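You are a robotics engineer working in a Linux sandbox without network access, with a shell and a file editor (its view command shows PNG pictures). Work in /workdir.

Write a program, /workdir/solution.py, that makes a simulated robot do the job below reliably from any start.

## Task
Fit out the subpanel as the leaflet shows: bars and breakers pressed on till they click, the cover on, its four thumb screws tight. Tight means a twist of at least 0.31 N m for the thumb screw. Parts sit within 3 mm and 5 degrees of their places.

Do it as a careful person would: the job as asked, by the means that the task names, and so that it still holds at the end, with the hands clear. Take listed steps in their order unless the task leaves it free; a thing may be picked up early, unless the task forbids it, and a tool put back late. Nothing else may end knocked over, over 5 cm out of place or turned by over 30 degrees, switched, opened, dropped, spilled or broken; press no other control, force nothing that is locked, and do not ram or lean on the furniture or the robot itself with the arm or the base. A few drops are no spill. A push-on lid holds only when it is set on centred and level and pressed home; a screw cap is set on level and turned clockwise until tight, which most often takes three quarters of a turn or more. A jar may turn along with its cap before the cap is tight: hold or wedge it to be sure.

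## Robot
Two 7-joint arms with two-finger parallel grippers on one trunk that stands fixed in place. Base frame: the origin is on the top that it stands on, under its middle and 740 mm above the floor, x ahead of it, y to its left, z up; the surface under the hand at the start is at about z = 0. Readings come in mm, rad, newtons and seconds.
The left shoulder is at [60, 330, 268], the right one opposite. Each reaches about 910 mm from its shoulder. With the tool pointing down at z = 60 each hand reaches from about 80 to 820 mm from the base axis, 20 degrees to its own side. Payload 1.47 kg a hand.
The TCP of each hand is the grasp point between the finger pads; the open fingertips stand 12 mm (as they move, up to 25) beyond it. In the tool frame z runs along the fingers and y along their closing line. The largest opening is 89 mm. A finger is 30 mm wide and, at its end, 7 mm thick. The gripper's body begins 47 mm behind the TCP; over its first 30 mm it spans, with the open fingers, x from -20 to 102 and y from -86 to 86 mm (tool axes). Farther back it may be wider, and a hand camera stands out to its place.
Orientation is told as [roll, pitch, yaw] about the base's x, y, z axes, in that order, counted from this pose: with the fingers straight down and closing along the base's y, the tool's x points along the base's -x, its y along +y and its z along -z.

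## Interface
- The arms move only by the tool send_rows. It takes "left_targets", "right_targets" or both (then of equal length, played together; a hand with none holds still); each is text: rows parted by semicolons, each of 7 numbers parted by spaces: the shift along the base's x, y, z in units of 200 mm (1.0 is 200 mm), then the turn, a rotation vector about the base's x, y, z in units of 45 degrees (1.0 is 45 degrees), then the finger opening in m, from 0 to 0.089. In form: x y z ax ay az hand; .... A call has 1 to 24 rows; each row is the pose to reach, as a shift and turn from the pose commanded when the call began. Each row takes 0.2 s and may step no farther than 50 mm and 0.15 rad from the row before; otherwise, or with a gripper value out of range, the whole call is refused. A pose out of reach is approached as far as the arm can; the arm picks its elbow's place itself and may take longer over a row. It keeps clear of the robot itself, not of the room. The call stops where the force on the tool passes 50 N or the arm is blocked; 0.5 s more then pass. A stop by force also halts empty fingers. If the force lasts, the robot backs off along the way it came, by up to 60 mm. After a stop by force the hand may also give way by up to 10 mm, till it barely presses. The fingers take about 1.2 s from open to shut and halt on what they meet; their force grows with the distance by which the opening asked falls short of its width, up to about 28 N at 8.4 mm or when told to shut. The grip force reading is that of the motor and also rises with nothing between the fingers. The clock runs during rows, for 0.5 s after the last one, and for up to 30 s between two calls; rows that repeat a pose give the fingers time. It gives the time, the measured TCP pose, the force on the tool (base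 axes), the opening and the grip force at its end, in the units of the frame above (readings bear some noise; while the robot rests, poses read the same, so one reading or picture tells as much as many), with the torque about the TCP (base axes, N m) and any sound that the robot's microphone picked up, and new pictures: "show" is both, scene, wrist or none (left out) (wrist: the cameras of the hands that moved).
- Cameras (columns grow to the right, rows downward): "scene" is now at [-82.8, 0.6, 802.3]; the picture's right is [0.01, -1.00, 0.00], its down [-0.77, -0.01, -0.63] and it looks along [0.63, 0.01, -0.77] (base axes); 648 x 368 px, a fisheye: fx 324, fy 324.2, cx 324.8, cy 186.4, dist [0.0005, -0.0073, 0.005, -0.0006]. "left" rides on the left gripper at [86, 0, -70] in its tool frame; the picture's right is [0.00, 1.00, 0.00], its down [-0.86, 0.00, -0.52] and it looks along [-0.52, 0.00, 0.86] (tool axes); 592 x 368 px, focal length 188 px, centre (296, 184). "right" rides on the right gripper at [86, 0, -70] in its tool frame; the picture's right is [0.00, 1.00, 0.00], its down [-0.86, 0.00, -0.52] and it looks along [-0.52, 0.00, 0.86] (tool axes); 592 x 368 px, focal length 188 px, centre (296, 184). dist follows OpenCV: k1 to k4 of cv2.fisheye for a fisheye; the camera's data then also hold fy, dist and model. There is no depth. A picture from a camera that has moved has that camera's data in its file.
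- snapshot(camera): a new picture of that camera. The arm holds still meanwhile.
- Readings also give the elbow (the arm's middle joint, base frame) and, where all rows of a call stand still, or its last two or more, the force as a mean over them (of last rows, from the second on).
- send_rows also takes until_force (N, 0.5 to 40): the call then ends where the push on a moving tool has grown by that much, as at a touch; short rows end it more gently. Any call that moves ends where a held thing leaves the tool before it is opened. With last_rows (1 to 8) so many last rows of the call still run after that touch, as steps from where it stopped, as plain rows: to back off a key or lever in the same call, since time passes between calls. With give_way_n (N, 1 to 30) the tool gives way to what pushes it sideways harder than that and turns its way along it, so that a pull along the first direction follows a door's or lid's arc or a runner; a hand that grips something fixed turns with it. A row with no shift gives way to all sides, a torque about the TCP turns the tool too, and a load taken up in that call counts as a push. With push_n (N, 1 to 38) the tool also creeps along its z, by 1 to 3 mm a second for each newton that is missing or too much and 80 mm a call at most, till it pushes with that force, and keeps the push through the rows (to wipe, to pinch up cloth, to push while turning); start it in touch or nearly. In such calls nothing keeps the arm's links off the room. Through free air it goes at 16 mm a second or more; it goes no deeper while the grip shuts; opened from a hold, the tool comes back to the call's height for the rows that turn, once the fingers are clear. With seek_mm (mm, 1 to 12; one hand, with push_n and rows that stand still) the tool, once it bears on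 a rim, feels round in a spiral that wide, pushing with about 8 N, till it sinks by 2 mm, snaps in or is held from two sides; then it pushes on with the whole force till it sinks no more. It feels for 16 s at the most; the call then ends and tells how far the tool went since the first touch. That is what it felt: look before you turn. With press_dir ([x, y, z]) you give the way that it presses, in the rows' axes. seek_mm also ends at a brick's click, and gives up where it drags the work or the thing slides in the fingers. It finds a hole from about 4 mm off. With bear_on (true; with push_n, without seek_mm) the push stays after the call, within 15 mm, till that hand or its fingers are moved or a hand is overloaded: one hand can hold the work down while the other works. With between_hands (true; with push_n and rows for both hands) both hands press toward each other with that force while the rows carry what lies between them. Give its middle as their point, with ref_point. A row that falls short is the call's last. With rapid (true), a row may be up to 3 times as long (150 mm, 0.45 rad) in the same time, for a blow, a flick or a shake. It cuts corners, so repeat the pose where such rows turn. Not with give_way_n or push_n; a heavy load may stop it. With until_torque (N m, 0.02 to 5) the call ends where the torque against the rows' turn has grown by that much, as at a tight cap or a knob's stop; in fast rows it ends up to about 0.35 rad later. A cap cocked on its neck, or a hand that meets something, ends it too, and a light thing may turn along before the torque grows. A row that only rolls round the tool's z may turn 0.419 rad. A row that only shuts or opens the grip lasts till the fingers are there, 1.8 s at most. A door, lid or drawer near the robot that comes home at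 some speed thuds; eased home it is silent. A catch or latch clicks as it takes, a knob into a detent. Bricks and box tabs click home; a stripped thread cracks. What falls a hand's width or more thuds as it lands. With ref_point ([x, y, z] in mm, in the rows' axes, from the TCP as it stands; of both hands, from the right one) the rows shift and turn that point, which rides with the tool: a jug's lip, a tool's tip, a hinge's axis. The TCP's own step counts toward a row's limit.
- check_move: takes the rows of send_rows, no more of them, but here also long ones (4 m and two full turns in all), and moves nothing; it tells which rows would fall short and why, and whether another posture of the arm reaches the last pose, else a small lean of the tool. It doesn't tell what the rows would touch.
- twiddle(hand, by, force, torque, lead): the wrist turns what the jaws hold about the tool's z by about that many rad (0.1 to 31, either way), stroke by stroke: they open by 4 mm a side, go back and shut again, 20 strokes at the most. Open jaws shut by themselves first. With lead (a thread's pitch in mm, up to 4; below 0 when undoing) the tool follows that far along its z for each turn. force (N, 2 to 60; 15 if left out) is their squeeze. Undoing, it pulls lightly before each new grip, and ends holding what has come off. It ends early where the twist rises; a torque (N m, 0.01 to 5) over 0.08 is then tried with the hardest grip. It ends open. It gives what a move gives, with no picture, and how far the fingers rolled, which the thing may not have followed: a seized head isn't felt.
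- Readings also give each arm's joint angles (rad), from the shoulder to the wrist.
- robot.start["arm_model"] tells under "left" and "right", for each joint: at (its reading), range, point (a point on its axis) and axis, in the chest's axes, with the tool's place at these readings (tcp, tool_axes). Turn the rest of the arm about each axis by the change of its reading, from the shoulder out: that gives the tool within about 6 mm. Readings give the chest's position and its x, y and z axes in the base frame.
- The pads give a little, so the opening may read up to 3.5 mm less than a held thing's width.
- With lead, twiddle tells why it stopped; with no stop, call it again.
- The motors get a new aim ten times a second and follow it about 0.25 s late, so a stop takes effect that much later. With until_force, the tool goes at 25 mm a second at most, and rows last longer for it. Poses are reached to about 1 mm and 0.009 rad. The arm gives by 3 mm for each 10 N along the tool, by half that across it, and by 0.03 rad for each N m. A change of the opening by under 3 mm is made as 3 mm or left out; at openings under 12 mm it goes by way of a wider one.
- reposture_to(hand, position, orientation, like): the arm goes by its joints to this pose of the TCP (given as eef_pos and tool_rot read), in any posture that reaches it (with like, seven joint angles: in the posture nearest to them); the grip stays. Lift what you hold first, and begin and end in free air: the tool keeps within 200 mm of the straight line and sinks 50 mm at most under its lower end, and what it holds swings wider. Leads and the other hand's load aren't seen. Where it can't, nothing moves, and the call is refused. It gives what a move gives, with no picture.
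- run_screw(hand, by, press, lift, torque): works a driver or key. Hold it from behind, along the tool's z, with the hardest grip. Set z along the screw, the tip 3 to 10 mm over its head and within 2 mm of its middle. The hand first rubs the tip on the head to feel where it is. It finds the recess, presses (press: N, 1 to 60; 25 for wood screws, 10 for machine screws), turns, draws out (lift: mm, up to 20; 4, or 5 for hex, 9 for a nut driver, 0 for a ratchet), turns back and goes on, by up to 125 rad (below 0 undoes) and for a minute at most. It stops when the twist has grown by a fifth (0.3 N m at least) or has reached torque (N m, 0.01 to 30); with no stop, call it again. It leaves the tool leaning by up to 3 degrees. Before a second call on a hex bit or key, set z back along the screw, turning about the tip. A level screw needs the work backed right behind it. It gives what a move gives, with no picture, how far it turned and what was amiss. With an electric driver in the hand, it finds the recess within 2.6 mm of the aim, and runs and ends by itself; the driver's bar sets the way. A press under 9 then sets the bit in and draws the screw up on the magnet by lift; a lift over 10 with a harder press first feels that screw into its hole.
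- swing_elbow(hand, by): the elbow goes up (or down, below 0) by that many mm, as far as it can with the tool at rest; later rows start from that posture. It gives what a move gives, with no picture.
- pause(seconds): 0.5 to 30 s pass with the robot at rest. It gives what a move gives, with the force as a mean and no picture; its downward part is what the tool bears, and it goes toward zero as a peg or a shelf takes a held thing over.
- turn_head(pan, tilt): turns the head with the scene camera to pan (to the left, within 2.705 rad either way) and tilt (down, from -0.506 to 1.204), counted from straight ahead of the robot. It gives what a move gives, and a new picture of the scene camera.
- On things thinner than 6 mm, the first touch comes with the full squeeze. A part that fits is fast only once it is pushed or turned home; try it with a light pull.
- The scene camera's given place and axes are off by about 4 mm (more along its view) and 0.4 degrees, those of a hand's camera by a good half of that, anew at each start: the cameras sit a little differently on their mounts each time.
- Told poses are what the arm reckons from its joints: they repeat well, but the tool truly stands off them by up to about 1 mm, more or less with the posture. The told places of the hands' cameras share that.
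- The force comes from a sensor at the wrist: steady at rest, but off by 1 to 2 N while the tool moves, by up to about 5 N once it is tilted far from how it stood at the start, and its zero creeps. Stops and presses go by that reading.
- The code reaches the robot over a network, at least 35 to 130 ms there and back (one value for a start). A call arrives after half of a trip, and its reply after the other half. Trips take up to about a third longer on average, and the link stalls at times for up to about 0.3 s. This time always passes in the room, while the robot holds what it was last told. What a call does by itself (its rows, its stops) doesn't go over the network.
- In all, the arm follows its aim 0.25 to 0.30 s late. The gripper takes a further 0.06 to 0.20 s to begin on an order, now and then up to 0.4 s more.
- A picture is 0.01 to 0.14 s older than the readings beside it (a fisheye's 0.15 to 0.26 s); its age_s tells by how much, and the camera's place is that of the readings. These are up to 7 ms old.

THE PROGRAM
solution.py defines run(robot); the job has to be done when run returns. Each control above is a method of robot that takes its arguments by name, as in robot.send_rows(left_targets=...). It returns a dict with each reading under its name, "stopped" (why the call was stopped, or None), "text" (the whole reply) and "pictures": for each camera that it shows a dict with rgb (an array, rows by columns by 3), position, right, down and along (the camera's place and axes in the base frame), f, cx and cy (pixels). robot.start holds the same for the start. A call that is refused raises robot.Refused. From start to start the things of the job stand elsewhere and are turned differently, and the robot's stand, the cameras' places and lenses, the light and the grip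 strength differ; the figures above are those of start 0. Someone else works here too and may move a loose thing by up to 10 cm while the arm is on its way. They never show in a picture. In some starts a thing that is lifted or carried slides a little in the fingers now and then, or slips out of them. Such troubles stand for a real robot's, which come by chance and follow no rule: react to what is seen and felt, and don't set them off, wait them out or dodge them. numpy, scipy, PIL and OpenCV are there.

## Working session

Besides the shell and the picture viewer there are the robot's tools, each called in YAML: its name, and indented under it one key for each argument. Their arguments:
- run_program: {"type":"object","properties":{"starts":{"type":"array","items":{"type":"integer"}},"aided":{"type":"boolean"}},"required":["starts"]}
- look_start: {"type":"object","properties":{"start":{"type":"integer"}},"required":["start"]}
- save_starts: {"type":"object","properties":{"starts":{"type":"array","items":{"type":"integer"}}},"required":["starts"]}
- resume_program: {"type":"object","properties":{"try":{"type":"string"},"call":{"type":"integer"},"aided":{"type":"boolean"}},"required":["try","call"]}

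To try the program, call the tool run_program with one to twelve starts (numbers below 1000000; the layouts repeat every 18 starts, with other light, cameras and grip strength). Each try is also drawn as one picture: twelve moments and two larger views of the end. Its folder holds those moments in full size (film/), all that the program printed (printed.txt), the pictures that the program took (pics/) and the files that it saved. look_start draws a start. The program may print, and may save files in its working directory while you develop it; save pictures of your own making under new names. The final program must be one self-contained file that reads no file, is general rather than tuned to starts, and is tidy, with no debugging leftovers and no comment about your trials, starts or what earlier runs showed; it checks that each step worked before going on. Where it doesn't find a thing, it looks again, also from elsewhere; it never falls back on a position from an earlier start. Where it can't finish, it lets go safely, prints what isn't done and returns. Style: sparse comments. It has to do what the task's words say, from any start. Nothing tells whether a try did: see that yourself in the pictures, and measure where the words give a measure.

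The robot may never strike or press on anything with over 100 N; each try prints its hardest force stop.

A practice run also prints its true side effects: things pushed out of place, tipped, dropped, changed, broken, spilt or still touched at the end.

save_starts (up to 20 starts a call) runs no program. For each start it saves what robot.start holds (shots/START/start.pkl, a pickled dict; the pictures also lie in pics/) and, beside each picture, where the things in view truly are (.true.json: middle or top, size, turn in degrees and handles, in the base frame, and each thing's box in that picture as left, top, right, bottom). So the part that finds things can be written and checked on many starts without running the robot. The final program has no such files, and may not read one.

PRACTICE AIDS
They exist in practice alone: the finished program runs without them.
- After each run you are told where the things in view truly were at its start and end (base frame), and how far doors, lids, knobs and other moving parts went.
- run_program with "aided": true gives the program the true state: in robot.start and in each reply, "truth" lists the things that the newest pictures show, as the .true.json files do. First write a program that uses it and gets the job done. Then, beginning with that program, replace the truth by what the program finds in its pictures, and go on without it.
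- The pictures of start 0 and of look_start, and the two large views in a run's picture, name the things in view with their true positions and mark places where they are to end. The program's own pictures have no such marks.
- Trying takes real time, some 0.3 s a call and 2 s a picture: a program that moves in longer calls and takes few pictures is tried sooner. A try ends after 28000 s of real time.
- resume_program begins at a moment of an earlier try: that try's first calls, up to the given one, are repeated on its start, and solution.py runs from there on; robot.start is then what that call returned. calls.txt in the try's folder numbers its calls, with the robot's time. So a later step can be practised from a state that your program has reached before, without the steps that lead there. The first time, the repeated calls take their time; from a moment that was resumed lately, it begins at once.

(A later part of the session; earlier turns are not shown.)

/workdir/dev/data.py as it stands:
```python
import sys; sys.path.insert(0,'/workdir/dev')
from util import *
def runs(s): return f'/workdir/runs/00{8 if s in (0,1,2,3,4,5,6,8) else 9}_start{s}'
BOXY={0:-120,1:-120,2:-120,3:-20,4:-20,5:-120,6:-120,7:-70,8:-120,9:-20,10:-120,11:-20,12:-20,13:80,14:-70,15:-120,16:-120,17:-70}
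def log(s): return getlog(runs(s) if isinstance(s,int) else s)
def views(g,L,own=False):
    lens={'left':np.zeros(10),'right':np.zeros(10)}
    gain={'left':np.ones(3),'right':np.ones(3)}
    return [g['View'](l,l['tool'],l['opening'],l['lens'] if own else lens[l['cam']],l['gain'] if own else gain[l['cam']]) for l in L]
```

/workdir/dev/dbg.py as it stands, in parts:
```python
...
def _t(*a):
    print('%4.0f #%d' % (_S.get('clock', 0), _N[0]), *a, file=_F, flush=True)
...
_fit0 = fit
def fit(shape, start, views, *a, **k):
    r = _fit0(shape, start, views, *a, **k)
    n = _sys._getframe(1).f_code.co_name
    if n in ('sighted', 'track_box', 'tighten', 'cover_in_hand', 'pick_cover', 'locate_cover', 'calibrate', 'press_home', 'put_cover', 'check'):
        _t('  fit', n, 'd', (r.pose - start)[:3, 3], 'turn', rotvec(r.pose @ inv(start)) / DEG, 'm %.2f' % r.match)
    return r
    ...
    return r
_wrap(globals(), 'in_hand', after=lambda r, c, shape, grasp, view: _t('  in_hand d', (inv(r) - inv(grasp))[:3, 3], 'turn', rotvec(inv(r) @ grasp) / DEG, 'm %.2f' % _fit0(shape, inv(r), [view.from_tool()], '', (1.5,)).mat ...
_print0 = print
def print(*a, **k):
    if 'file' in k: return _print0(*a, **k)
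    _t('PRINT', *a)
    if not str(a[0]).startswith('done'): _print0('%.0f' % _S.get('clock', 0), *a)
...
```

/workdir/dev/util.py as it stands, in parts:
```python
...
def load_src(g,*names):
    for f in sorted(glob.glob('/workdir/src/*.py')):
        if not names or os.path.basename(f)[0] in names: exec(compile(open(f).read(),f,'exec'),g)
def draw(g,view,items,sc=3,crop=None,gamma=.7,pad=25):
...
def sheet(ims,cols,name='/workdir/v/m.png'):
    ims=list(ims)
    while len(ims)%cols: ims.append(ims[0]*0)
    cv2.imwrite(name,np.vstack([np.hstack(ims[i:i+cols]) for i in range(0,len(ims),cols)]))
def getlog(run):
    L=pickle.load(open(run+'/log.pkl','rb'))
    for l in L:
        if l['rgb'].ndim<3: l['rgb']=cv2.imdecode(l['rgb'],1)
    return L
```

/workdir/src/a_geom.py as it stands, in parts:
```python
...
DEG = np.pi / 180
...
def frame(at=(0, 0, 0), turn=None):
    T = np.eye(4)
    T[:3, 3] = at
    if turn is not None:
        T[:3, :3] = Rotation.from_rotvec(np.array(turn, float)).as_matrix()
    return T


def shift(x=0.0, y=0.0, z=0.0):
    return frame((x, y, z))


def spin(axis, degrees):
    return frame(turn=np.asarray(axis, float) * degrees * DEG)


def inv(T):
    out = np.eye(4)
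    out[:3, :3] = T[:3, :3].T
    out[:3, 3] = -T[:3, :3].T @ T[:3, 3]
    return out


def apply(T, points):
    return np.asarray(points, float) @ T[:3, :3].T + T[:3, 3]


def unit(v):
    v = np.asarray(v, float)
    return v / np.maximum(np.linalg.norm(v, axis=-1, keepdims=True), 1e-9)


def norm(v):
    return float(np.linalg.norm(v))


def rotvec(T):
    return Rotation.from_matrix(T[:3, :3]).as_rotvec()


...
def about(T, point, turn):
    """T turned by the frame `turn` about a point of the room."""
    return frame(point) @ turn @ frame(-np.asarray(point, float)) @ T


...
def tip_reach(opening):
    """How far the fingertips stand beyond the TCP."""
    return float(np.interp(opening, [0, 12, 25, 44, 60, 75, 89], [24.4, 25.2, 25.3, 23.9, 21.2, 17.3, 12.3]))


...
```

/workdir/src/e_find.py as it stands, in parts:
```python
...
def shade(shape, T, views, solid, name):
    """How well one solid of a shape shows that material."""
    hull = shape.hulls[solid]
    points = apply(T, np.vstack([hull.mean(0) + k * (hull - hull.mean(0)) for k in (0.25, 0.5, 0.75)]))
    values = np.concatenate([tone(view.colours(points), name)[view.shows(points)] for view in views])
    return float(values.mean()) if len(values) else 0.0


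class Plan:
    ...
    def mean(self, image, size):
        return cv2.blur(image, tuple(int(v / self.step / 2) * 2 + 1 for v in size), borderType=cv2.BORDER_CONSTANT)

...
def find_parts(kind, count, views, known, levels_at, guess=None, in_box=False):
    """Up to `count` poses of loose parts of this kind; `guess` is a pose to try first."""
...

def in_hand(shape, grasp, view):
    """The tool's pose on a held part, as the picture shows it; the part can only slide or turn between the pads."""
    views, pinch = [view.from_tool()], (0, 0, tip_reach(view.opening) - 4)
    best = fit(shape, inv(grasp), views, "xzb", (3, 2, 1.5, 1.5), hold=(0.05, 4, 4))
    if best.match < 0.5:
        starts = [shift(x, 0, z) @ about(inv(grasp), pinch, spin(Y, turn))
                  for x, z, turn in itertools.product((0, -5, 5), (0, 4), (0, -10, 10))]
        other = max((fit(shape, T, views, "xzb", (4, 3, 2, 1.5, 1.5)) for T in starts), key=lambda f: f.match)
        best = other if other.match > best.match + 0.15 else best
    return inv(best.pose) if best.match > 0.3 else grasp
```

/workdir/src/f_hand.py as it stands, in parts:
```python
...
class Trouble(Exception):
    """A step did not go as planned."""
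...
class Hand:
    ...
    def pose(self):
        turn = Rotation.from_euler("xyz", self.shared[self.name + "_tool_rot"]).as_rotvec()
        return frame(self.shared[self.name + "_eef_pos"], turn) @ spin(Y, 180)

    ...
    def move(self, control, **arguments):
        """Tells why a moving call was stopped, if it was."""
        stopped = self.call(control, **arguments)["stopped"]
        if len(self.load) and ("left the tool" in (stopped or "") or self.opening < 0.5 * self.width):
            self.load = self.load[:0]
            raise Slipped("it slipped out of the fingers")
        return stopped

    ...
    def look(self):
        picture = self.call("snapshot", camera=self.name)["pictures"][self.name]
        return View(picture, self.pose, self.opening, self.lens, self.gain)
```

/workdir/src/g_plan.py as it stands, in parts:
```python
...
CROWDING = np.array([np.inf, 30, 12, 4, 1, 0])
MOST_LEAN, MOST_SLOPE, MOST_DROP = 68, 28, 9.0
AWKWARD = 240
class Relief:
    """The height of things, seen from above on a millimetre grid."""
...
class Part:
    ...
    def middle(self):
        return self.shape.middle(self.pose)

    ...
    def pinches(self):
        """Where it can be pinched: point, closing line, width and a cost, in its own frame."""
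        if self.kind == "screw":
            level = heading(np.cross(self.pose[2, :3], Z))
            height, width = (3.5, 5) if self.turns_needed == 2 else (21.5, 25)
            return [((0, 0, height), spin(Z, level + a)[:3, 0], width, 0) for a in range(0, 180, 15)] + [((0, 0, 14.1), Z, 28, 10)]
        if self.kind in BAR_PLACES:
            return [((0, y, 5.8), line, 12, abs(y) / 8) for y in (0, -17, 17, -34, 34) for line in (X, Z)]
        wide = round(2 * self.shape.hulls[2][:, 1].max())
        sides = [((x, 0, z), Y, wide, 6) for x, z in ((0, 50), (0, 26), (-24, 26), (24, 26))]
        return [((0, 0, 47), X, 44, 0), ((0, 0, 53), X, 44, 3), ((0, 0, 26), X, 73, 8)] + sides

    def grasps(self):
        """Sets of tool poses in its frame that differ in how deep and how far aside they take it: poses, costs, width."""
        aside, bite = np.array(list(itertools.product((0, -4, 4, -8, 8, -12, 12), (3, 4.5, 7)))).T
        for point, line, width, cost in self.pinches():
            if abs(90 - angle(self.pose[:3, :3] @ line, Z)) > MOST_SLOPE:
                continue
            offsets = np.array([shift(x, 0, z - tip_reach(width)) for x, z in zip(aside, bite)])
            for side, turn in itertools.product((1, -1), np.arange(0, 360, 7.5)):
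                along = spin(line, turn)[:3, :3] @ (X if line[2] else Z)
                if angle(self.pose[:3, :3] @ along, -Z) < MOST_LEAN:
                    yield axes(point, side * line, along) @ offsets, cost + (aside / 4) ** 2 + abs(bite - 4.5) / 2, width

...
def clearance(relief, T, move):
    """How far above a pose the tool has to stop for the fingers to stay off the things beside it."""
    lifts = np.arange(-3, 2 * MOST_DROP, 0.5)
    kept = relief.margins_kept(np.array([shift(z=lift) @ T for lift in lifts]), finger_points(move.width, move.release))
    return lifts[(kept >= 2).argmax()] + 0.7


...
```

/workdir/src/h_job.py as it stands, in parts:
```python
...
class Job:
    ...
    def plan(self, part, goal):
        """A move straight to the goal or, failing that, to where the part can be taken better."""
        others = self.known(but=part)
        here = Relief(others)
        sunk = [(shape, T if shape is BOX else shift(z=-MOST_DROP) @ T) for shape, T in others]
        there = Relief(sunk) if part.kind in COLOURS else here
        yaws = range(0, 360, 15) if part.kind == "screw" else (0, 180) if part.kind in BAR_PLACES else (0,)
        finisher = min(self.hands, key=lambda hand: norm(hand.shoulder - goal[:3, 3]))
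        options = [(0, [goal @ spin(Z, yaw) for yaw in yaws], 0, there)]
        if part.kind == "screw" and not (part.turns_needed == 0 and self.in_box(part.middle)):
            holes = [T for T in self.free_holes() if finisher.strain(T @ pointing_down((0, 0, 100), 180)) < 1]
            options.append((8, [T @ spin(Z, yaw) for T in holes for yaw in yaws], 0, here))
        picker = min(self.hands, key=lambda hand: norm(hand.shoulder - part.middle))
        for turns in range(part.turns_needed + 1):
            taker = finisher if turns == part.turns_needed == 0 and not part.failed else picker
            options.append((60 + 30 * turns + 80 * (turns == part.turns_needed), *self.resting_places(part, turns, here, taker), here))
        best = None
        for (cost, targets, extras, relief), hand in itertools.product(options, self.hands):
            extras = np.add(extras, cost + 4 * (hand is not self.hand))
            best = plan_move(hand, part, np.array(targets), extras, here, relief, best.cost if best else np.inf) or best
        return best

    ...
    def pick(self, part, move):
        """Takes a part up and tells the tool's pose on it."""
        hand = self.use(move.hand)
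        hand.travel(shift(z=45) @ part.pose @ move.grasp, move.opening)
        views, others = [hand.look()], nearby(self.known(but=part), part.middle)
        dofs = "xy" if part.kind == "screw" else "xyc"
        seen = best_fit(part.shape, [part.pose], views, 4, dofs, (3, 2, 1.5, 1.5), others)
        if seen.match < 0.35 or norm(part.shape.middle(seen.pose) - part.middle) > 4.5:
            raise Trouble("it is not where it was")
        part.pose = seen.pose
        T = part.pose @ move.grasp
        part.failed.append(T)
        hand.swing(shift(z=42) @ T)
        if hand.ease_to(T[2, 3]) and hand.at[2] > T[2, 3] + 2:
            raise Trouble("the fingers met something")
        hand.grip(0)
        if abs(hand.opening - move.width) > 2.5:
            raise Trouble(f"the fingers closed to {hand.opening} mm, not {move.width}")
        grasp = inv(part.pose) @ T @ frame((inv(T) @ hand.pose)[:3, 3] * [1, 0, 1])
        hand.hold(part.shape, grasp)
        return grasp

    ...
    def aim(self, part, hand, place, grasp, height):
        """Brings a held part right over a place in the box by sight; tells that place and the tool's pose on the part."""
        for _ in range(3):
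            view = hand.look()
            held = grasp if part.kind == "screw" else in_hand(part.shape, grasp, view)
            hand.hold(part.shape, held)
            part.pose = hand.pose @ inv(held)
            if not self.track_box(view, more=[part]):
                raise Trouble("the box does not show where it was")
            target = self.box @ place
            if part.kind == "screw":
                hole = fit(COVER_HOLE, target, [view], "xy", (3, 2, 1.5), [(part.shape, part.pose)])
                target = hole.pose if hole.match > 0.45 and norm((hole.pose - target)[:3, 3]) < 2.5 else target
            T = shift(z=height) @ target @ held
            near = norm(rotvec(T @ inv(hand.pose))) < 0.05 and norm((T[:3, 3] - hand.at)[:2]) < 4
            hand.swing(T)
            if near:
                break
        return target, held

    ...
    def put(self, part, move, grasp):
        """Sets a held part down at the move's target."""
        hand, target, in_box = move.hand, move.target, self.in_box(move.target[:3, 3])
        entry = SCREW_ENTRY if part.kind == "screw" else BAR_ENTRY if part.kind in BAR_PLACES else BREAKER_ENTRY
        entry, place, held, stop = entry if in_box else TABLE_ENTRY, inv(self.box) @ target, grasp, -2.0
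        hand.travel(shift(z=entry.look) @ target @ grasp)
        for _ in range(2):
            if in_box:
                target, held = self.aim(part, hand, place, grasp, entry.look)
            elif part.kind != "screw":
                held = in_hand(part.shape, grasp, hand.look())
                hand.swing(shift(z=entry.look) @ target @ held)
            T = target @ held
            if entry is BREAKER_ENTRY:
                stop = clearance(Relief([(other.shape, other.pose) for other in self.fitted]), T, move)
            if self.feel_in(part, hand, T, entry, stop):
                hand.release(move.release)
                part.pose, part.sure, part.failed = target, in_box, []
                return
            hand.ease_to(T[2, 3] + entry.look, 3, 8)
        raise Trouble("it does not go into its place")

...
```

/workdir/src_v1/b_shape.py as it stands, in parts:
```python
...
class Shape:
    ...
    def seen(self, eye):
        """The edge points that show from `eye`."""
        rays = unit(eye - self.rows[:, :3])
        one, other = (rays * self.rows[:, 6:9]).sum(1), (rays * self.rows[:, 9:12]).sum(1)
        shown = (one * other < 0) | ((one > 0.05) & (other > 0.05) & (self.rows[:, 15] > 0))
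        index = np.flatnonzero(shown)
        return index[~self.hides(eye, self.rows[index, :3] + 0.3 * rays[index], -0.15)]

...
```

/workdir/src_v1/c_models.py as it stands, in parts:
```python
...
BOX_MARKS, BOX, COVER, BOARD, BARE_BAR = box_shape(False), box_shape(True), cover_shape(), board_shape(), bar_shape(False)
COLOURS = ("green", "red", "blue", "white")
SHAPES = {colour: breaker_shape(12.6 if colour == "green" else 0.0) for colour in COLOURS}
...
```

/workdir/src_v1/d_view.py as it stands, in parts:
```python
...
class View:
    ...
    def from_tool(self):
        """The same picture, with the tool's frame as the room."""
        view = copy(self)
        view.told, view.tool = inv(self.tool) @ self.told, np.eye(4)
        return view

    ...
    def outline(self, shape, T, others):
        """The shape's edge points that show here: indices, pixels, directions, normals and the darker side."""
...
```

View /workdir/v/m.png

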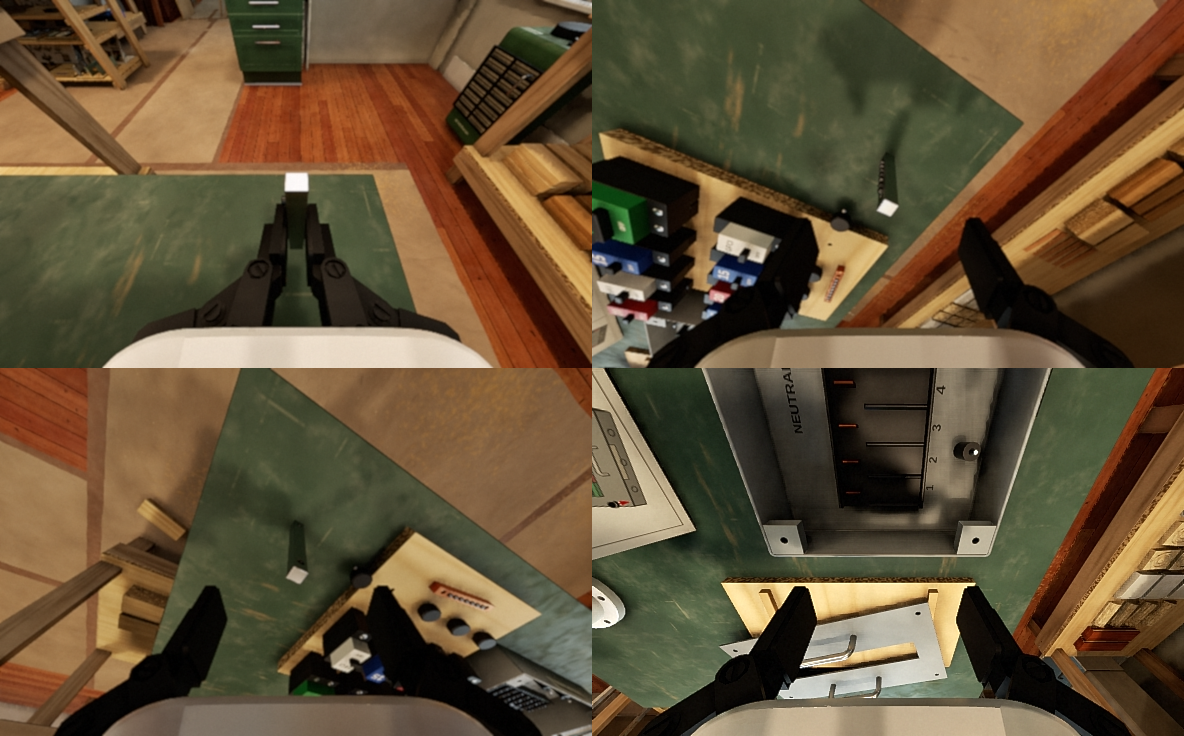

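```bash
cd /workdir; for s in 3 9; do grep -B7 -A3 "slipped" runs/019_start$s/trace.txt | sed 's/<bring_nearer//; s/ J \[.*//; s/  */ /g' | cut -c1-200; echo; done; python3 - <<'EOF'
import sys; sys.path.insert(0,'/workdir/dev')
from data import *
ims=[]
for s,t in ((3,573),(9,527)):
    L=getlog('runs/019_start%d'%s)
    k=[i for i,l in enumerate(L) if l['clock']>t][:3]; print(k,[L[i]['tag'] for i in k])
    ims+=[L[i]['rgb'][...,::-1] for i in k]
sheet([ims[i] for i in (0,3,1,4,2,5)],2)
EOF
```

```text
 373 #216 . l ease_to<travel<put [498.5 -32.7 156.9] ln [0. 0.] yaw 90 F [ 0.3 0.3 -1.2] op 44.1
 373 #217 look 33 l aim<put
 373 #217 in_hand d [ 0.7 -0. -0.2] turn [-0. 0.6 0. ] m 0.62
 373 #217 fit track_box d [ 0.1 -0.4 0. ] turn [ 0. 0. -0.] m 0.83
 374 #218 . l swing<aim<put [498.4 -34.2 156.7] ln [ 1. -0.] yaw 90 F [ 0.3 0.6 -1.1] op 44.1
 376 #219 . l ease_to<feel_in<put [498.6 -33.5 135.4] ln [ 1. -0.] yaw 90 F [ 0.2 0.4 -0.9] op 44.1
 380 #220 . l ease_to<arrived<feel_in<put [498.9 -34. 115.8] ln [ 1. -0.] yaw 90 F [0.2 0.2 0.2] T [-30. 40. -20.] op 26.4 stopped in row 15 (left hand): the held thing left the tool; the commanded po
 380 #220 PRINT red: it slipped out of the fingers; trying again
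 380 #220 LET GO
 381 #221 . l grip<release<let_go [498.8 -33.9 115.6] ln [ 1. -0.] yaw 90 F [0.1 0.4 0.3] op 32.8
 382 #222 . l rise<let_go [499.3 -33.5 128.6] ln [ 1. -0.] yaw 90 F [ 0.3 0.3 -0.2] op 32.8
--
 569 #327 . l ease_to<travel<put [498.8 94.8 157.2] ln [0. 0.] yaw -90 F [ 0. 0.2 -1.1] op 44.1
 569 #328 look 44 l aim<put
 569 #328 in_hand d [-1.6 -0. 4.4] turn [ 0. -0.6 0. ] m 0.63
 569 #328 fit track_box d [-0.1 -0.1 0. ] turn [0. 0. 0.] m 0.92
 570 #329 . l swing<aim<put [498.9 96. 161.6] ln [ 1. -0.] yaw -90 F [ 0.2 0. -1.1] op 44.1
 572 #330 . l ease_to<feel_in<put [498.4 95.8 139.4] ln [1. 0.] yaw -90 F [ 0.1 0.4 -1.2] op 44.1
 573 #331 . l ease_to<arrived<feel_in<put [498.9 95.7 137.7] ln [ 1. -0.] yaw -90 F [ 0.2 0.8 -0.1] T [-110. 30. -20.] op 25.5 stopped in row 2 (left hand): the held thing left the tool; the commanded
 573 #331 PRINT blue: it slipped out of the fingers; trying again
 573 #331 LET GO
 574 #332 . l grip<release<let_go [498.9 95.7 137.7] ln [ 1. -0.] yaw -90 F [ 0.3 0.4 -0.1] op 31.6
 576 #333 . l swing<travel<view_from<refind_box [479.3 -19.2 239.9] ln [ 0. -0.] yaw 180 F [0. 0.6 0. ] op 31.6

 512 #284 fit pick d [-0.5 -0.8 0. ] turn [0. 0. 0.2] m 0.80
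 513 #285 . l swing<pick [403.2 324. 133.7] ln [-0. -0.] yaw -90 F [-1. 0.5 -0.2] op 56.4
 518 #286 . l ease_to<pick [403.1 324.1 91.7] ln [-0. -0.] yaw -90 F [-0.8 0.7 -0.5] op 56.4
 520 #287 . l grip<pick [403.1 324.1 91.8] ln [-0. -0.] yaw -90 F [-0.6 0.9 -0.3] op 43.9
 523 #288 . l ease_to<lift [403. 324. 105.9] ln [-0. -0.] yaw -90 F [-0.8 0.6 -1.4] op 43.9
 525 #289 . l rise<lift [402.7 324.7 178.2] ln [-0. -0.] yaw -90 F [-1. 0.6 -1.2] op 43.9
 527 #290 . l swing<travel<put [499.3 42.2 178.3] ln [ 1. -0.] yaw -90 F [-0.9 0.7 -0.1] T [-110. -160. 10.] op 11.7 stopped (left hand): the held thing left the tool; the commanded pose is now the me
 527 #290 PRINT blue: it slipped out of the fingers; trying again
 527 #290 LET GO
 528 #291 . l grip<release<let_go [499.2 42.4 178. ] ln [ 1. -0.] yaw -90 F [-0.9 0.5 -0.1] op 17.9
 531 #292 . l swing<travel<view_from<refind_box [478.9 -18.7 240. ] ln [ 0. -0.] yaw -180 F [-0.9 0.6 -0.3] op 17.9

[45, 46, 47] ['view_from<refind_box', 'view_from<close_views<inspect<locate', 'view_from<close_views<inspect<locate']
[39, 40, 41] ['view_from<refind_box', 'view_from<close_views<inspect<locate', 'view_from<close_views<inspect<locate']
```

View /workdir/v/m.png

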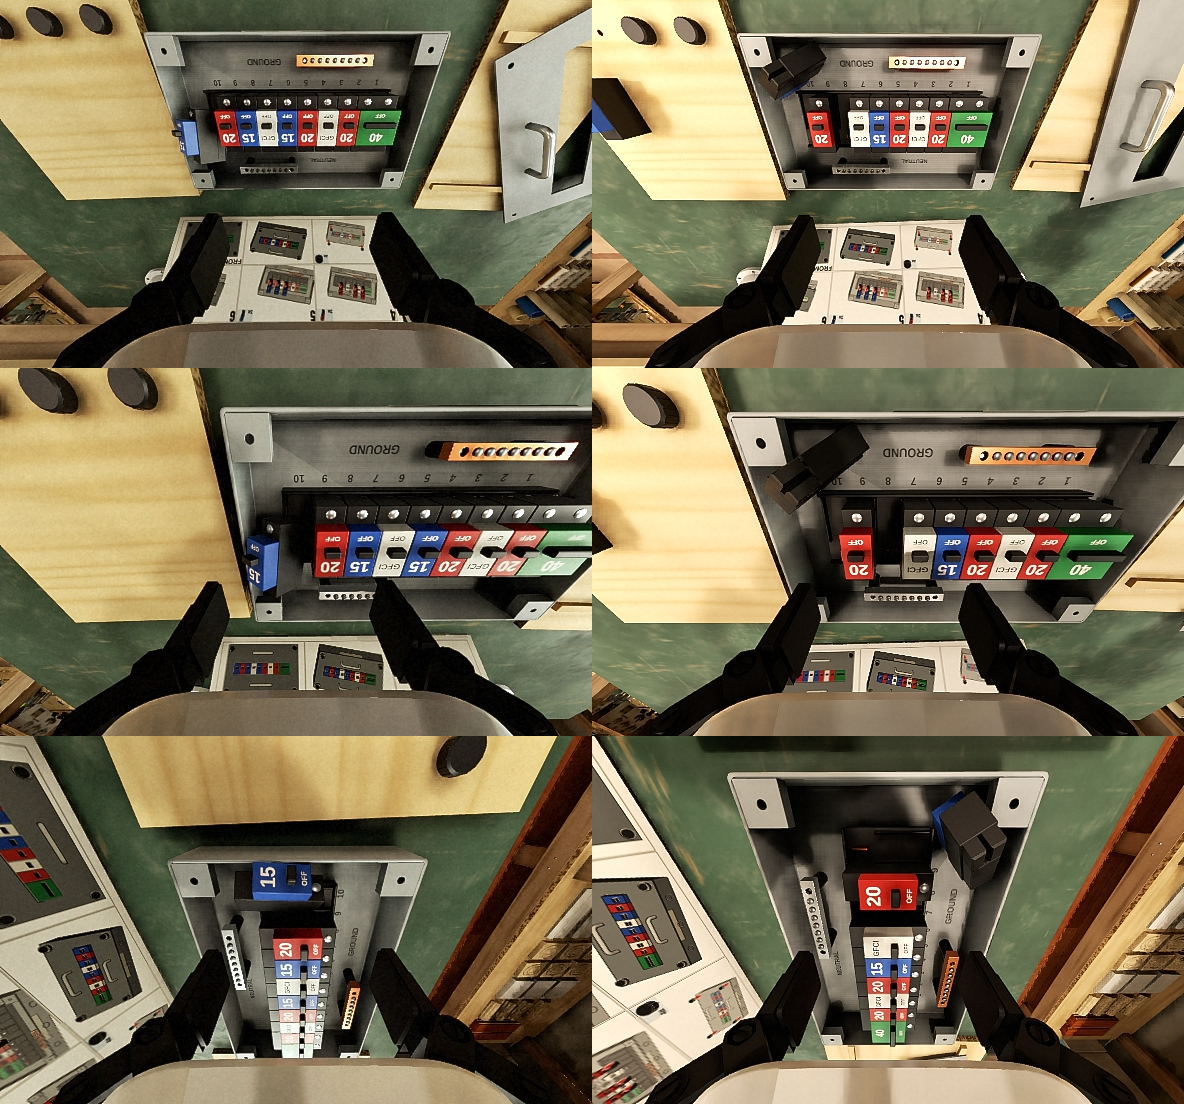

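```bash
cd /workdir && for s in 3 9 4; do echo == $s; grep "PLAN\|in_hand\|slipped\|heard" runs/019_start$s/trace.txt | grep -v "screw" | awk '$1<720' | sed 's/<bring_nearer//; s/ J \[.*//; s/  */ /g; s/tilt 0 yaw [-0-9.]*//g; s/PLAN \([a-z]*\) .* left cost/\1 cost/; s/leans.*//; s/\. l \([a-z_]*\)<.*heard:/\1/' | cut -d' ' -f4- | tr '\n' '|' | sed 's/|\(white\|green\|red\|blue\|silver\|copper\) /\n\1 /g' | cut -c1-220; echo; done
```

```text
== 3
silver cost 14 w 12 op 24 rel 17 g [ 0. 0. 28.] |in_hand d [ 0.6 0. -0.1] turn [-0. -0.2 0. ] m 0.76|press snap
copper cost 25 w 12 op 24 rel 17 g [ 0. 0. 28.] |in_hand d [ 0.8 -0. -0.1] turn [-0. -0.4 0. ] m 0.80|press snap
white cost 5 w 44 op 56 rel 54 g [ 0. 0. 66.4] |in_hand d [-0.1 -0. -0.4] turn [ 0. 0.2 -0. ] m 0.69|press snap
white cost 0 w 44 op 56 rel 54 g [ 0. 0. 66.4] |in_hand d [-0. -0. -0.3] turn [ 0. 0.1 -0. ] m 0.68|press snap
green cost 8 w 44 op 56 rel 54 g [ 0. 0. 66.4] |in_hand d [-0.9 0. 6.3] turn [-0. -0.2 -0. ] m 0.64|press snap
red cost 6 w 44 op 56 rel 54 g [ 0. 0. 73.9] |in_hand d [ 0.5 0. -0.4] turn [ 0. -0.1 0. ] m 0.58|press snap
red cost 8 w 44 op 56 rel 54 g [ 0. 0. 73.9] |in_hand d [ 0.7 -0. -0.2] turn [-0. 0.6 0. ] m 0.62|PRINT red: it slipped out of the fingers; trying again|press snap
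red cost 0 w 44 op 56 rel 54 g [ 0. 0. 66.4] |in_hand d [-0.2 -0. -0.5] turn [ 0. 0. -0.] m 0.62|press snap
blue cost 5 w 44 op 56 rel 54 g [ 0. 0. 73.9] |in_hand d [ 0.8 0. -0.4] turn [-0. 0.5 0. ] m 0.61|press snap
blue cost 10 w 44 op 56 rel 54 g [ 0. 0. 73.9] |in_hand d [ 0.3 -0. -0.2] turn [-0. 0.2 0. ] m 0.56|press snap
blue cost 5 w 44 op 56 rel 54 g [ 0. 0. 73.9] |in_hand d [-1.6 -0. 4.4] turn [ 0. -0.6 0. ] m 0.63|PRINT blue: it slipped out of the fingers; trying again|

== 9
silver cost 12 w 12 op 24 rel 17 g [ 0. 0. 28.] |in_hand d [-0.1 0. -0.2] turn [-0. -0.1 0. ] m 0.80|press snap
copper cost 23 w 12 op 24 rel 17 g [ 0. 0. 28.] |in_hand d [ 0.2 0. -0.1] turn [-0. -0.2 0. ] m 0.77|press snap
white cost 5 w 44 op 56 rel 54 g [ 0. 0. 66.4] |in_hand d [-0.2 0. 0. ] turn [ 0. -0.3 0. ] m 0.64|press snap
white cost 0 w 44 op 56 rel 54 g [ 0. 0. 66.4] |in_hand d [ 0.1 -0. 0.2] turn [-0. -0.2 -0. ] m 0.77|press snap
green cost 8 w 44 op 56 rel 54 g [ 0. 0. 66.4] |in_hand d [-0.5 -0. 0.3] turn [ 0. -0.1 0. ] m 0.63|press snap
red cost 5 w 44 op 56 rel 54 g [ 0. 0. 73.9] |in_hand d [0. 0. 0.1] turn [ 0. -0.2 0. ] m 0.60|press snap
red cost 9 w 44 op 56 rel 54 g [ 0. 0. 73.9] |in_hand d [ 0.5 -0. -0.1] turn [-0. -0.2 -0. ] m 0.60|press snap
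red cost 0 w 44 op 56 rel 54 g [ 0. 0. 66.4] |in_hand d [-0.2 0. 0.2] turn [ 0. -0.1 0. ] m 0.70|press snap
blue cost 5 w 44 op 56 rel 54 g [ 0. 0. 73.9] |in_hand d [-2.8 -0. 3. ] turn [-0. -2.6 -0. ] m 0.61|press snap
blue cost 10 w 44 op 56 rel 54 g [ 0. 0. 73.9] |PRINT blue: it slipped out of the fingers; trying again
blue cost 5 w 44 op 56 rel 54 g [ 0. 0. 73.9] |in_hand d [-0.7 -0. 0.1] turn [ 0. -0.1 0. ] m 0.58|ease_to pop stopped in row 8 (left hand): TOUCH; the commanded pose now |in_hand d [-0.2 -0. 0.2] turn [ 0. -0.2 0. ] m 0

== 4
silver cost 12 w 12 op 24 rel 17 g [ 0. 0. 28.] |in_hand d [ 0.7 0. -0.1] turn [-0. -0.1 0. ] m 0.72|press snap
copper cost 23 w 12 op 24 rel 17 g [ 0. 0. 28.] 
copper cost 23 w 12 op 24 rel 17 g [ 0. 17. 28.] |in_hand d [0.2 0. 0.2] turn [-0. 0.1 -0. ] m 0.65|press snap
white cost 5 w 44 op 56 rel 54 g [ 0. 0. 66.4] |in_hand d [-1. -0. -0.3] turn [-0. 0.1 0. ] m 0.62|press snap
white cost 0 w 44 op 56 rel 54 g [ 0. 0. 66.4] |in_hand d [-1. 0. -0.] turn [-0. -0. -0.] m 0.69|press snap
green cost 8 w 44 op 56 rel 54 g [ 0. 0. 66.4] |in_hand d [ 0.3 0. -0.1] turn [ 0. -0.3 0. ] m 0.69|press snap
red cost 5 w 44 op 56 rel 54 g [ 0. 0. 73.9] |in_hand d [-0.1 -0. -0.1] turn [-0. 0.2 0. ] m 0.61|press snap
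red cost 9 w 44 op 56 rel 54 g [ 0. 0. 73.9] |in_hand d [-0.8 0. 0.1] turn [-0. -0.5 -0. ] m 0.50|press snap
red cost 0 w 44 op 56 rel 54 g [ 0. 0. 66.4] |in_hand d [-0.2 -0. 0.1] turn [-0. 0.1 0. ] m 0.70|press snap
blue cost 5 w 44 op 56 rel 54 g [ 0. 0. 73.9] |in_hand d [ 1. 0. -0.3] turn [-0. 0.6 0. ] m 0.60|in_hand d [ 0.4 -0. -0.2] turn [-0. 0.6 0. ] m 0.60|press snap
blue cost 10 w 44 op 56 rel 54 g [ 0. 0. 73.9] |in_hand d [-0.6 0. -0.1] turn [ 0. -0.4 0. ] m 0.48|press snap
blue cost 5 w 44 op 56 rel 54 g [ 0. 0. 73.9] |in_hand d [ 0.5 -0. -0.1] turn [ 0. 0.4 -0. ] m 0.65|press snap|fit cover_in_hand d [ 0.4 -0.2 -1.9] turn [-0.6 3. -1. ] m 0.44|fit cover_in_hand d [-1.4 -2.1 1.6] turn [1.3
```

```bash
cd /workdir; cat > dev/s1.py <<'EOF'
import sys; sys.path.insert(0,'/workdir/dev')
from data import *
load_src(globals())
ims=[]
for run,t,kind,gz in (('019_start3',569,'blue',73.9),('019_start3',0,'green',66.4),('019_start9',0,'blue',73.9)):
    L=getlog('runs/'+run); tr=open('runs/%s/trace.txt'%run).read().splitlines()
    for n,l in enumerate(tr):
        if 'in_hand d' in l and abs(float(l.split('[')[1].split(']')[0].split()[2]))>2.5 and kind in [x for x in tr[:n] if 'PLAN' in x][-1] and (t==0 or int(l.split()[0])==t):
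            i=int(tr[n-1].split('look')[1].split()[0]); v=views(globals(),[L[i]],True)[0].from_tool()
            best=None
            for flip in (0,180):
                g=shift(z=gz)@spin(Y,180)@spin(Z,90+flip)
                for z in (0,3,6):
                    for dofs in ('z','xz','xzb'):
                        f=fit(SHAPES[kind],shift(z=z)@inv(g),[v],dofs,(3,2,1.5,1.5))
                        if f.match>0.5: print(run,i,flip,z,dofs,(f.pose-inv(g))[:3,3],rotvec(f.pose@g)/DEG,'%.2f'%f.match)
                        if best is None or f.match>best.match: best=f
            ims.append(draw(globals(),v,[(SHAPES[kind],best.pose)],3,(170,150,296,190)))
            break
L=getlog('runs/019_start4')
for i,l in enumerate(L):
    if l['tag'].startswith('aim') and 750<l['clock']<1200:
        v=views(globals(),[l],True)[0].from_tool(); g=shift(z=42.3)@spin(Y,180)
        o=[]
        for z in (0,3,6):
            f=fit(SHAPES['screw'],shift(z=z)@inv(g),[v],'z',(3,2,1.5,1.5)); o.append('%.1f m%.2f'%((f.pose-inv(g))[2,3],f.match))
        print(i,o); ims.append(draw(globals(),v,[(SHAPES['screw'],inv(g))],3,(170,150,296,190)))
sheet(ims[:6],3)
EOF
python3 dev/s1.py
```

```text
019_start3 44 0 0 xzb [-3.08  0.    3.6 ] [-0.   -2.38  0.  ] 0.57
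019_start3 44 0 3 z [0.   0.   3.14] [0. 0. 0.] 0.52
019_start3 44 0 3 xz [-1.48  0.    4.9 ] [0. 0. 0.] 0.62
019_start3 44 0 3 xzb [-1.92  0.    4.85] [ 0.   -0.54  0.  ] 0.63
019_start3 44 0 6 z [0.   0.   3.15] [0. 0. 0.] 0.51
019_start3 44 0 6 xz [-1.52  0.    4.95] [0. 0. 0.] 0.62
019_start3 44 0 6 xzb [-1.92  0.    4.9 ] [ 0.   -0.49  0.  ] 0.63
019_start3 44 180 3 xz [-1.53  0.    4.95] [0. 0. 0.] 0.51
019_start3 44 180 3 xzb [-1.89  0.    4.87] [ 0.   -0.46  0.  ] 0.52
019_start3 44 180 6 xz [-1.57  0.    5.  ] [0. 0. 0.] 0.51
019_start3 44 180 6 xzb [-1.88  0.    4.91] [-0.   -0.42  0.  ] 0.52
019_start3 29 0 3 z [0.   0.   5.87] [0. 0. 0.] 0.58
019_start3 29 0 3 xz [-0.78  0.    6.68] [0. 0. 0.] 0.63
019_start3 29 0 3 xzb [-1.01  0.    6.73] [ 0.   -0.21  0.  ] 0.63
019_start3 29 0 6 z [0.   0.   5.87] [0. 0. 0.] 0.58
019_start3 29 0 6 xz [-0.76  0.    6.69] [0. 0. 0.] 0.63
019_start3 29 0 6 xzb [-1.02  0.    6.74] [-0.   -0.24 -0.  ] 0.64
019_start9 37 0 3 z [0.  0.  2.8] [0. 0. 0.] 0.52
019_start9 37 0 3 xz [-0.52  0.    3.43] [0. 0. 0.] 0.54
019_start9 37 0 3 xzb [-2.44  0.    3.11] [ 0.   -2.57 -0.  ] 0.61
019_start9 37 0 6 z [0.   0.   2.81] [0. 0. 0.] 0.52
019_start9 37 0 6 xz [-0.59  0.    3.5 ] [0. 0. 0.] 0.54
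019_start9 37 0 6 xzb [-2.35  0.    3.24] [-0.   -2.39  0.  ] 0.60
019_start9 37 180 3 xzb [-2.47  0.    3.13] [-0.   -2.59  0.  ] 0.50
61 ['-0.1 m0.84', '3.0 m0.12', '3.1 m0.12']
63 ['1.4 m0.62', '1.5 m0.62', '4.4 m0.14']
69 ['2.3 m0.14', '2.5 m0.15', '3.6 m0.13']
75 ['0.1 m0.69', '0.1 m0.69', '4.1 m0.12']
```

View /workdir/v/m.png

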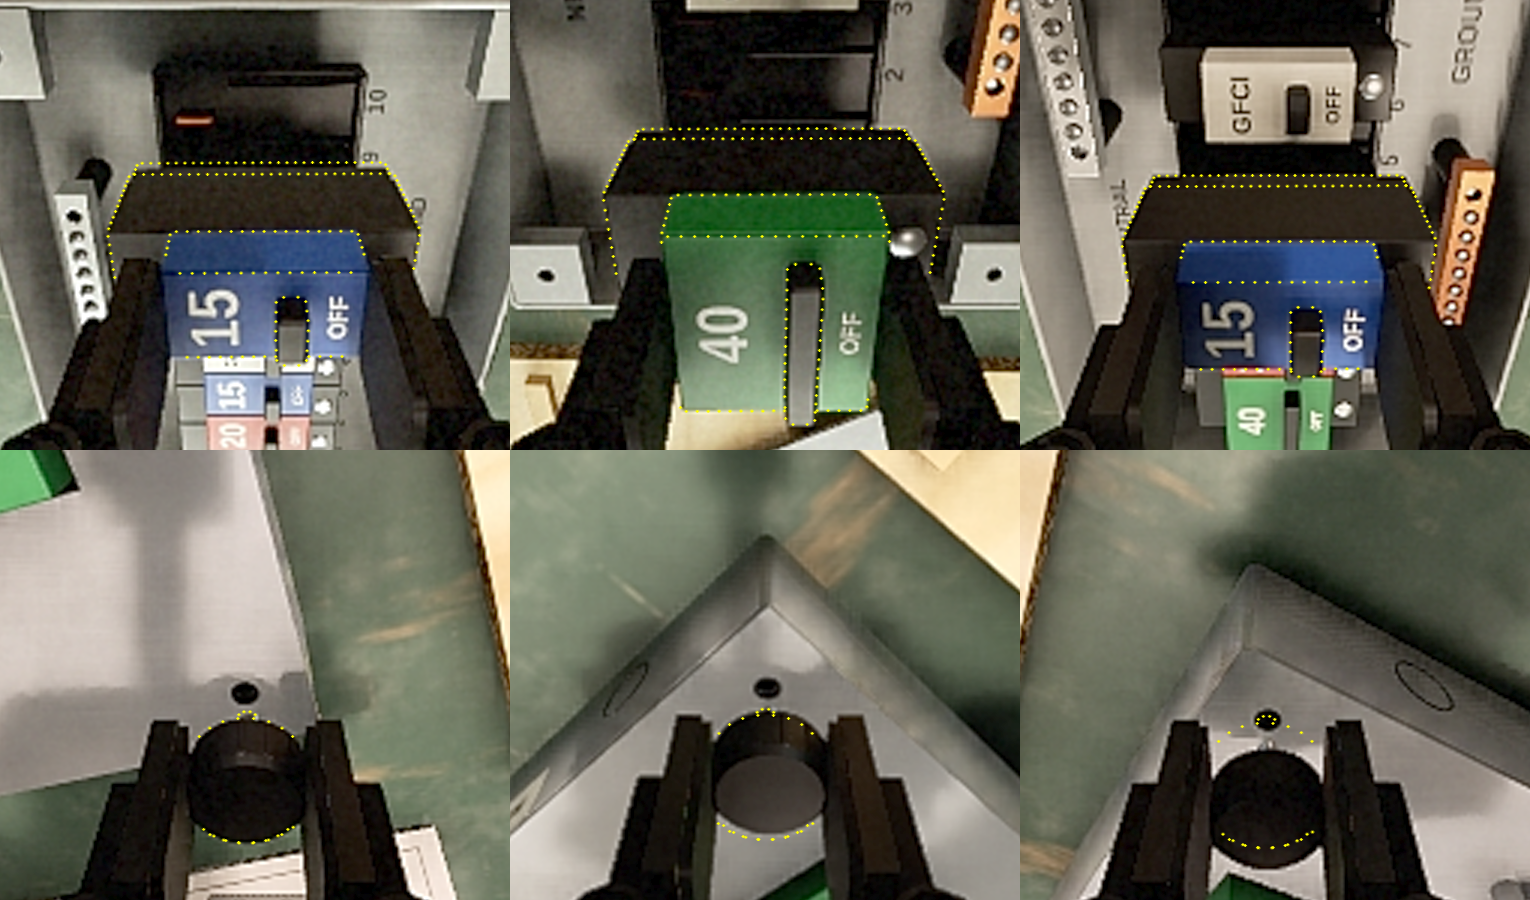

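```bash
cd /workdir && cat > dev/sub.py <<'EOF'
def sub(name, *pairs):
    p='/workdir/src/'+name; s=open(p).read()
    for old,new in zip(pairs[::2],pairs[1::2]):
        assert s.count(old)==1,(s.count(old),old)
        s=s.replace(old,new)
    open(p,'w').write(s)
def between(name,a,b,new):
    p='/workdir/src/'+name; s=open(p).read()
    i=s.index(a); j=len(s) if b is None else s.index(b,i)
    open(p,'w').write(s[:i]+new+s[j:])
EOF
python3 - <<'EOF'
import sys; sys.path.insert(0,'dev')
from sub import *
sub('g_plan.py',"68, 28, 9.0","68, 28, 16.0",
"((0, y, 5.8), line, 12, abs(y) / 8)","((0, y, 5.8), line, 12, abs(y) / 8)",
"((0, 0, 53), X, 44, 3)","((0, 0, 53), X, 44, 25)",
"(3, 4.5, 7)))).T","(3, 4, 5, 7)))).T",
"cost + (aside / 4) ** 2 + abs(bite - 4.5) / 2, width","cost + (aside / 4) ** 2 + 2 * (7 - bite), width",
"lifts = np.arange(-3, 2 * MOST_DROP, 0.5)","lifts = np.arange(-3, MOST_DROP + 5, 0.5)")
sub('h_job.py',"""        sunk = [(shape, T if shape is BOX else shift(z=-MOST_DROP) @ T) for shape, T in others]
        there = Relief(sunk) if part.kind in COLOURS else here
""","",
"""        options = [(0, [goal @ spin(Z, yaw) for yaw in yaws], 0, there)]
""","""        options = [(0, [goal @ spin(Z, yaw) for yaw in yaws], 0, here)]
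        if part.kind in COLOURS:
            # Between two neighbours the fingers cannot follow a breaker all the way: it slides down the last bit.
            options.append((12, [goal], 0, Relief([(shape, T if shape is BOX else shift(z=-MOST_DROP) @ T) for shape, T in others])))
""",
"""            held = grasp if part.kind == "screw" else in_hand(part.shape, grasp, view)
""","""            held = in_hand(part.kind, grasp, view)
""",
"""            elif part.kind != "screw":
                held = in_hand(part.shape, grasp, hand.look())
""","""            else:
                held = in_hand(part.kind, grasp, hand.look())
""",
"""        if seen.match < 0.35 or norm(part.shape.middle(seen.pose) - part.middle) > 4.5:
            raise Trouble("it is not where it was")
        part.pose = seen.pose
""","""        if len(views[0].outline(part.shape, part.pose, others)[0]) > 20:
            if seen.match < 0.35 or norm(part.shape.middle(seen.pose) - part.middle) > 4.5:
                part.failed.append(part.pose @ move.grasp)
                raise Trouble("it is not where it was")
            part.pose = seen.pose
""")
between('e_find.py','def in_hand(',None,'''def in_hand(kind, grasp, view):
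    """The tool's pose on a held part, as the picture shows it; the part can only slide down or turn between the pads."""
    shape, views, pinch = SHAPES[kind], [view.from_tool()], (0, 0, tip_reach(view.opening) - 4)
    dofs, hold = ("xz", [3, 0.05]) if kind == "screw" else ("xzb", [0.05, 0.05, 1])
    down = unit(-view.tool[2, :3] * [1, 0, 1])
    best = fit(shape, inv(grasp), views, dofs, (3, 2, 1.5, 1.5), hold=np.maximum(hold, [0, 4, 4][:len(dofs)]))
    starts = [frame(slide * down) @ about(inv(grasp), pinch, spin(Y, turn))
              for slide, turn in itertools.product((0, 2.5, 5, 7.5), (0,) if kind == "screw" or best.match > 0.5 else (0, -10, 10))]
    other = max((fit(shape, T, views, dofs, (3, 2, 1.5, 1.5), hold=hold) for T in starts), key=lambda f: f.match)
    best = other if other.match > best.match + 0.04 else best
    return inv(best.pose) if best.match > 0.3 else grasp
''')
sub('e_find.py','''    hull = shape.hulls[solid]
    points = apply(T, np.vstack([hull.mean(0) + k * (hull - hull.mean(0)) for k in (0.25, 0.5, 0.75)]))
''','''    hull = apply(T, shape.hulls[solid])
    if len(shape.hulls) == 1:
        # A bar's sides mirror what it lies on, so only its upper face tells.
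        hull = hull[np.argsort(hull @ (T[:3, :3] @ np.round(T[2, :3] / abs(T[2, :3]).max() * 0.5001)))[4:]]
    points = np.vstack([hull.mean(0) + k * (hull - hull.mean(0)) for k in (0.25, 0.5, 0.75)])
''')
s=open('dev/dbg.py').read()
s=s.replace("lambda r, c, shape, grasp, view: _t('  in_hand d'","lambda r, c, kind, grasp, view: _t('  in_hand d'").replace("_fit0(shape, inv(r), [view.from_tool()]","_fit0(SHAPES[kind], inv(r), [view.from_tool()]")
open('dev/dbg.py','w').write(s)
EOF
cat > dev/s2.py <<'EOF'
import sys; sys.path.insert(0,'/workdir/dev')
from data import *
load_src(globals())
ims=[]
L=getlog('runs/019_start4')
i=[i for i,l in enumerate(L) if l['tag'].startswith('aim') and l['clock']>1520][0]
S=pickle.load(open('runs/019_start4/states.pkl','rb'))[-1]
for k in (i,i+1):
    v=views(globals(),[L[k]],True)[0]; ims.append(draw(globals(),v,[(COVER,S['cover'])],1.5))
for run,ks in (('019_start14',(22,23)),):
    L=getlog('runs/'+run); S=pickle.load(open('runs/%s/states.pkl'%run,'rb'))
    st=[s for s in S if s['call']<80][-1]; V=views(globals(),[L[k] for k in ks],True)
    guess=frame((617.5,493.5,45.8))@spin(Z,90)@spin(X,90); 
    for guess in (frame((617.5,493.5,45.8))@spin(Z,90)@spin(X,90),frame((617.5,493.5,45.8))@spin(Z,90)@spin(X,-90)):
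        known=[(BOX,st['box']),(BOARD,st['board'])]
        r=find_parts('silver',1,V,known,Relief(known).levels,guess); print([ (T[:3,3],T[:3,2],T[:3,1]) for T in r])
sheet(ims,2)
EOF
python3 dev/s2.py
```

```text
[]
[]
```

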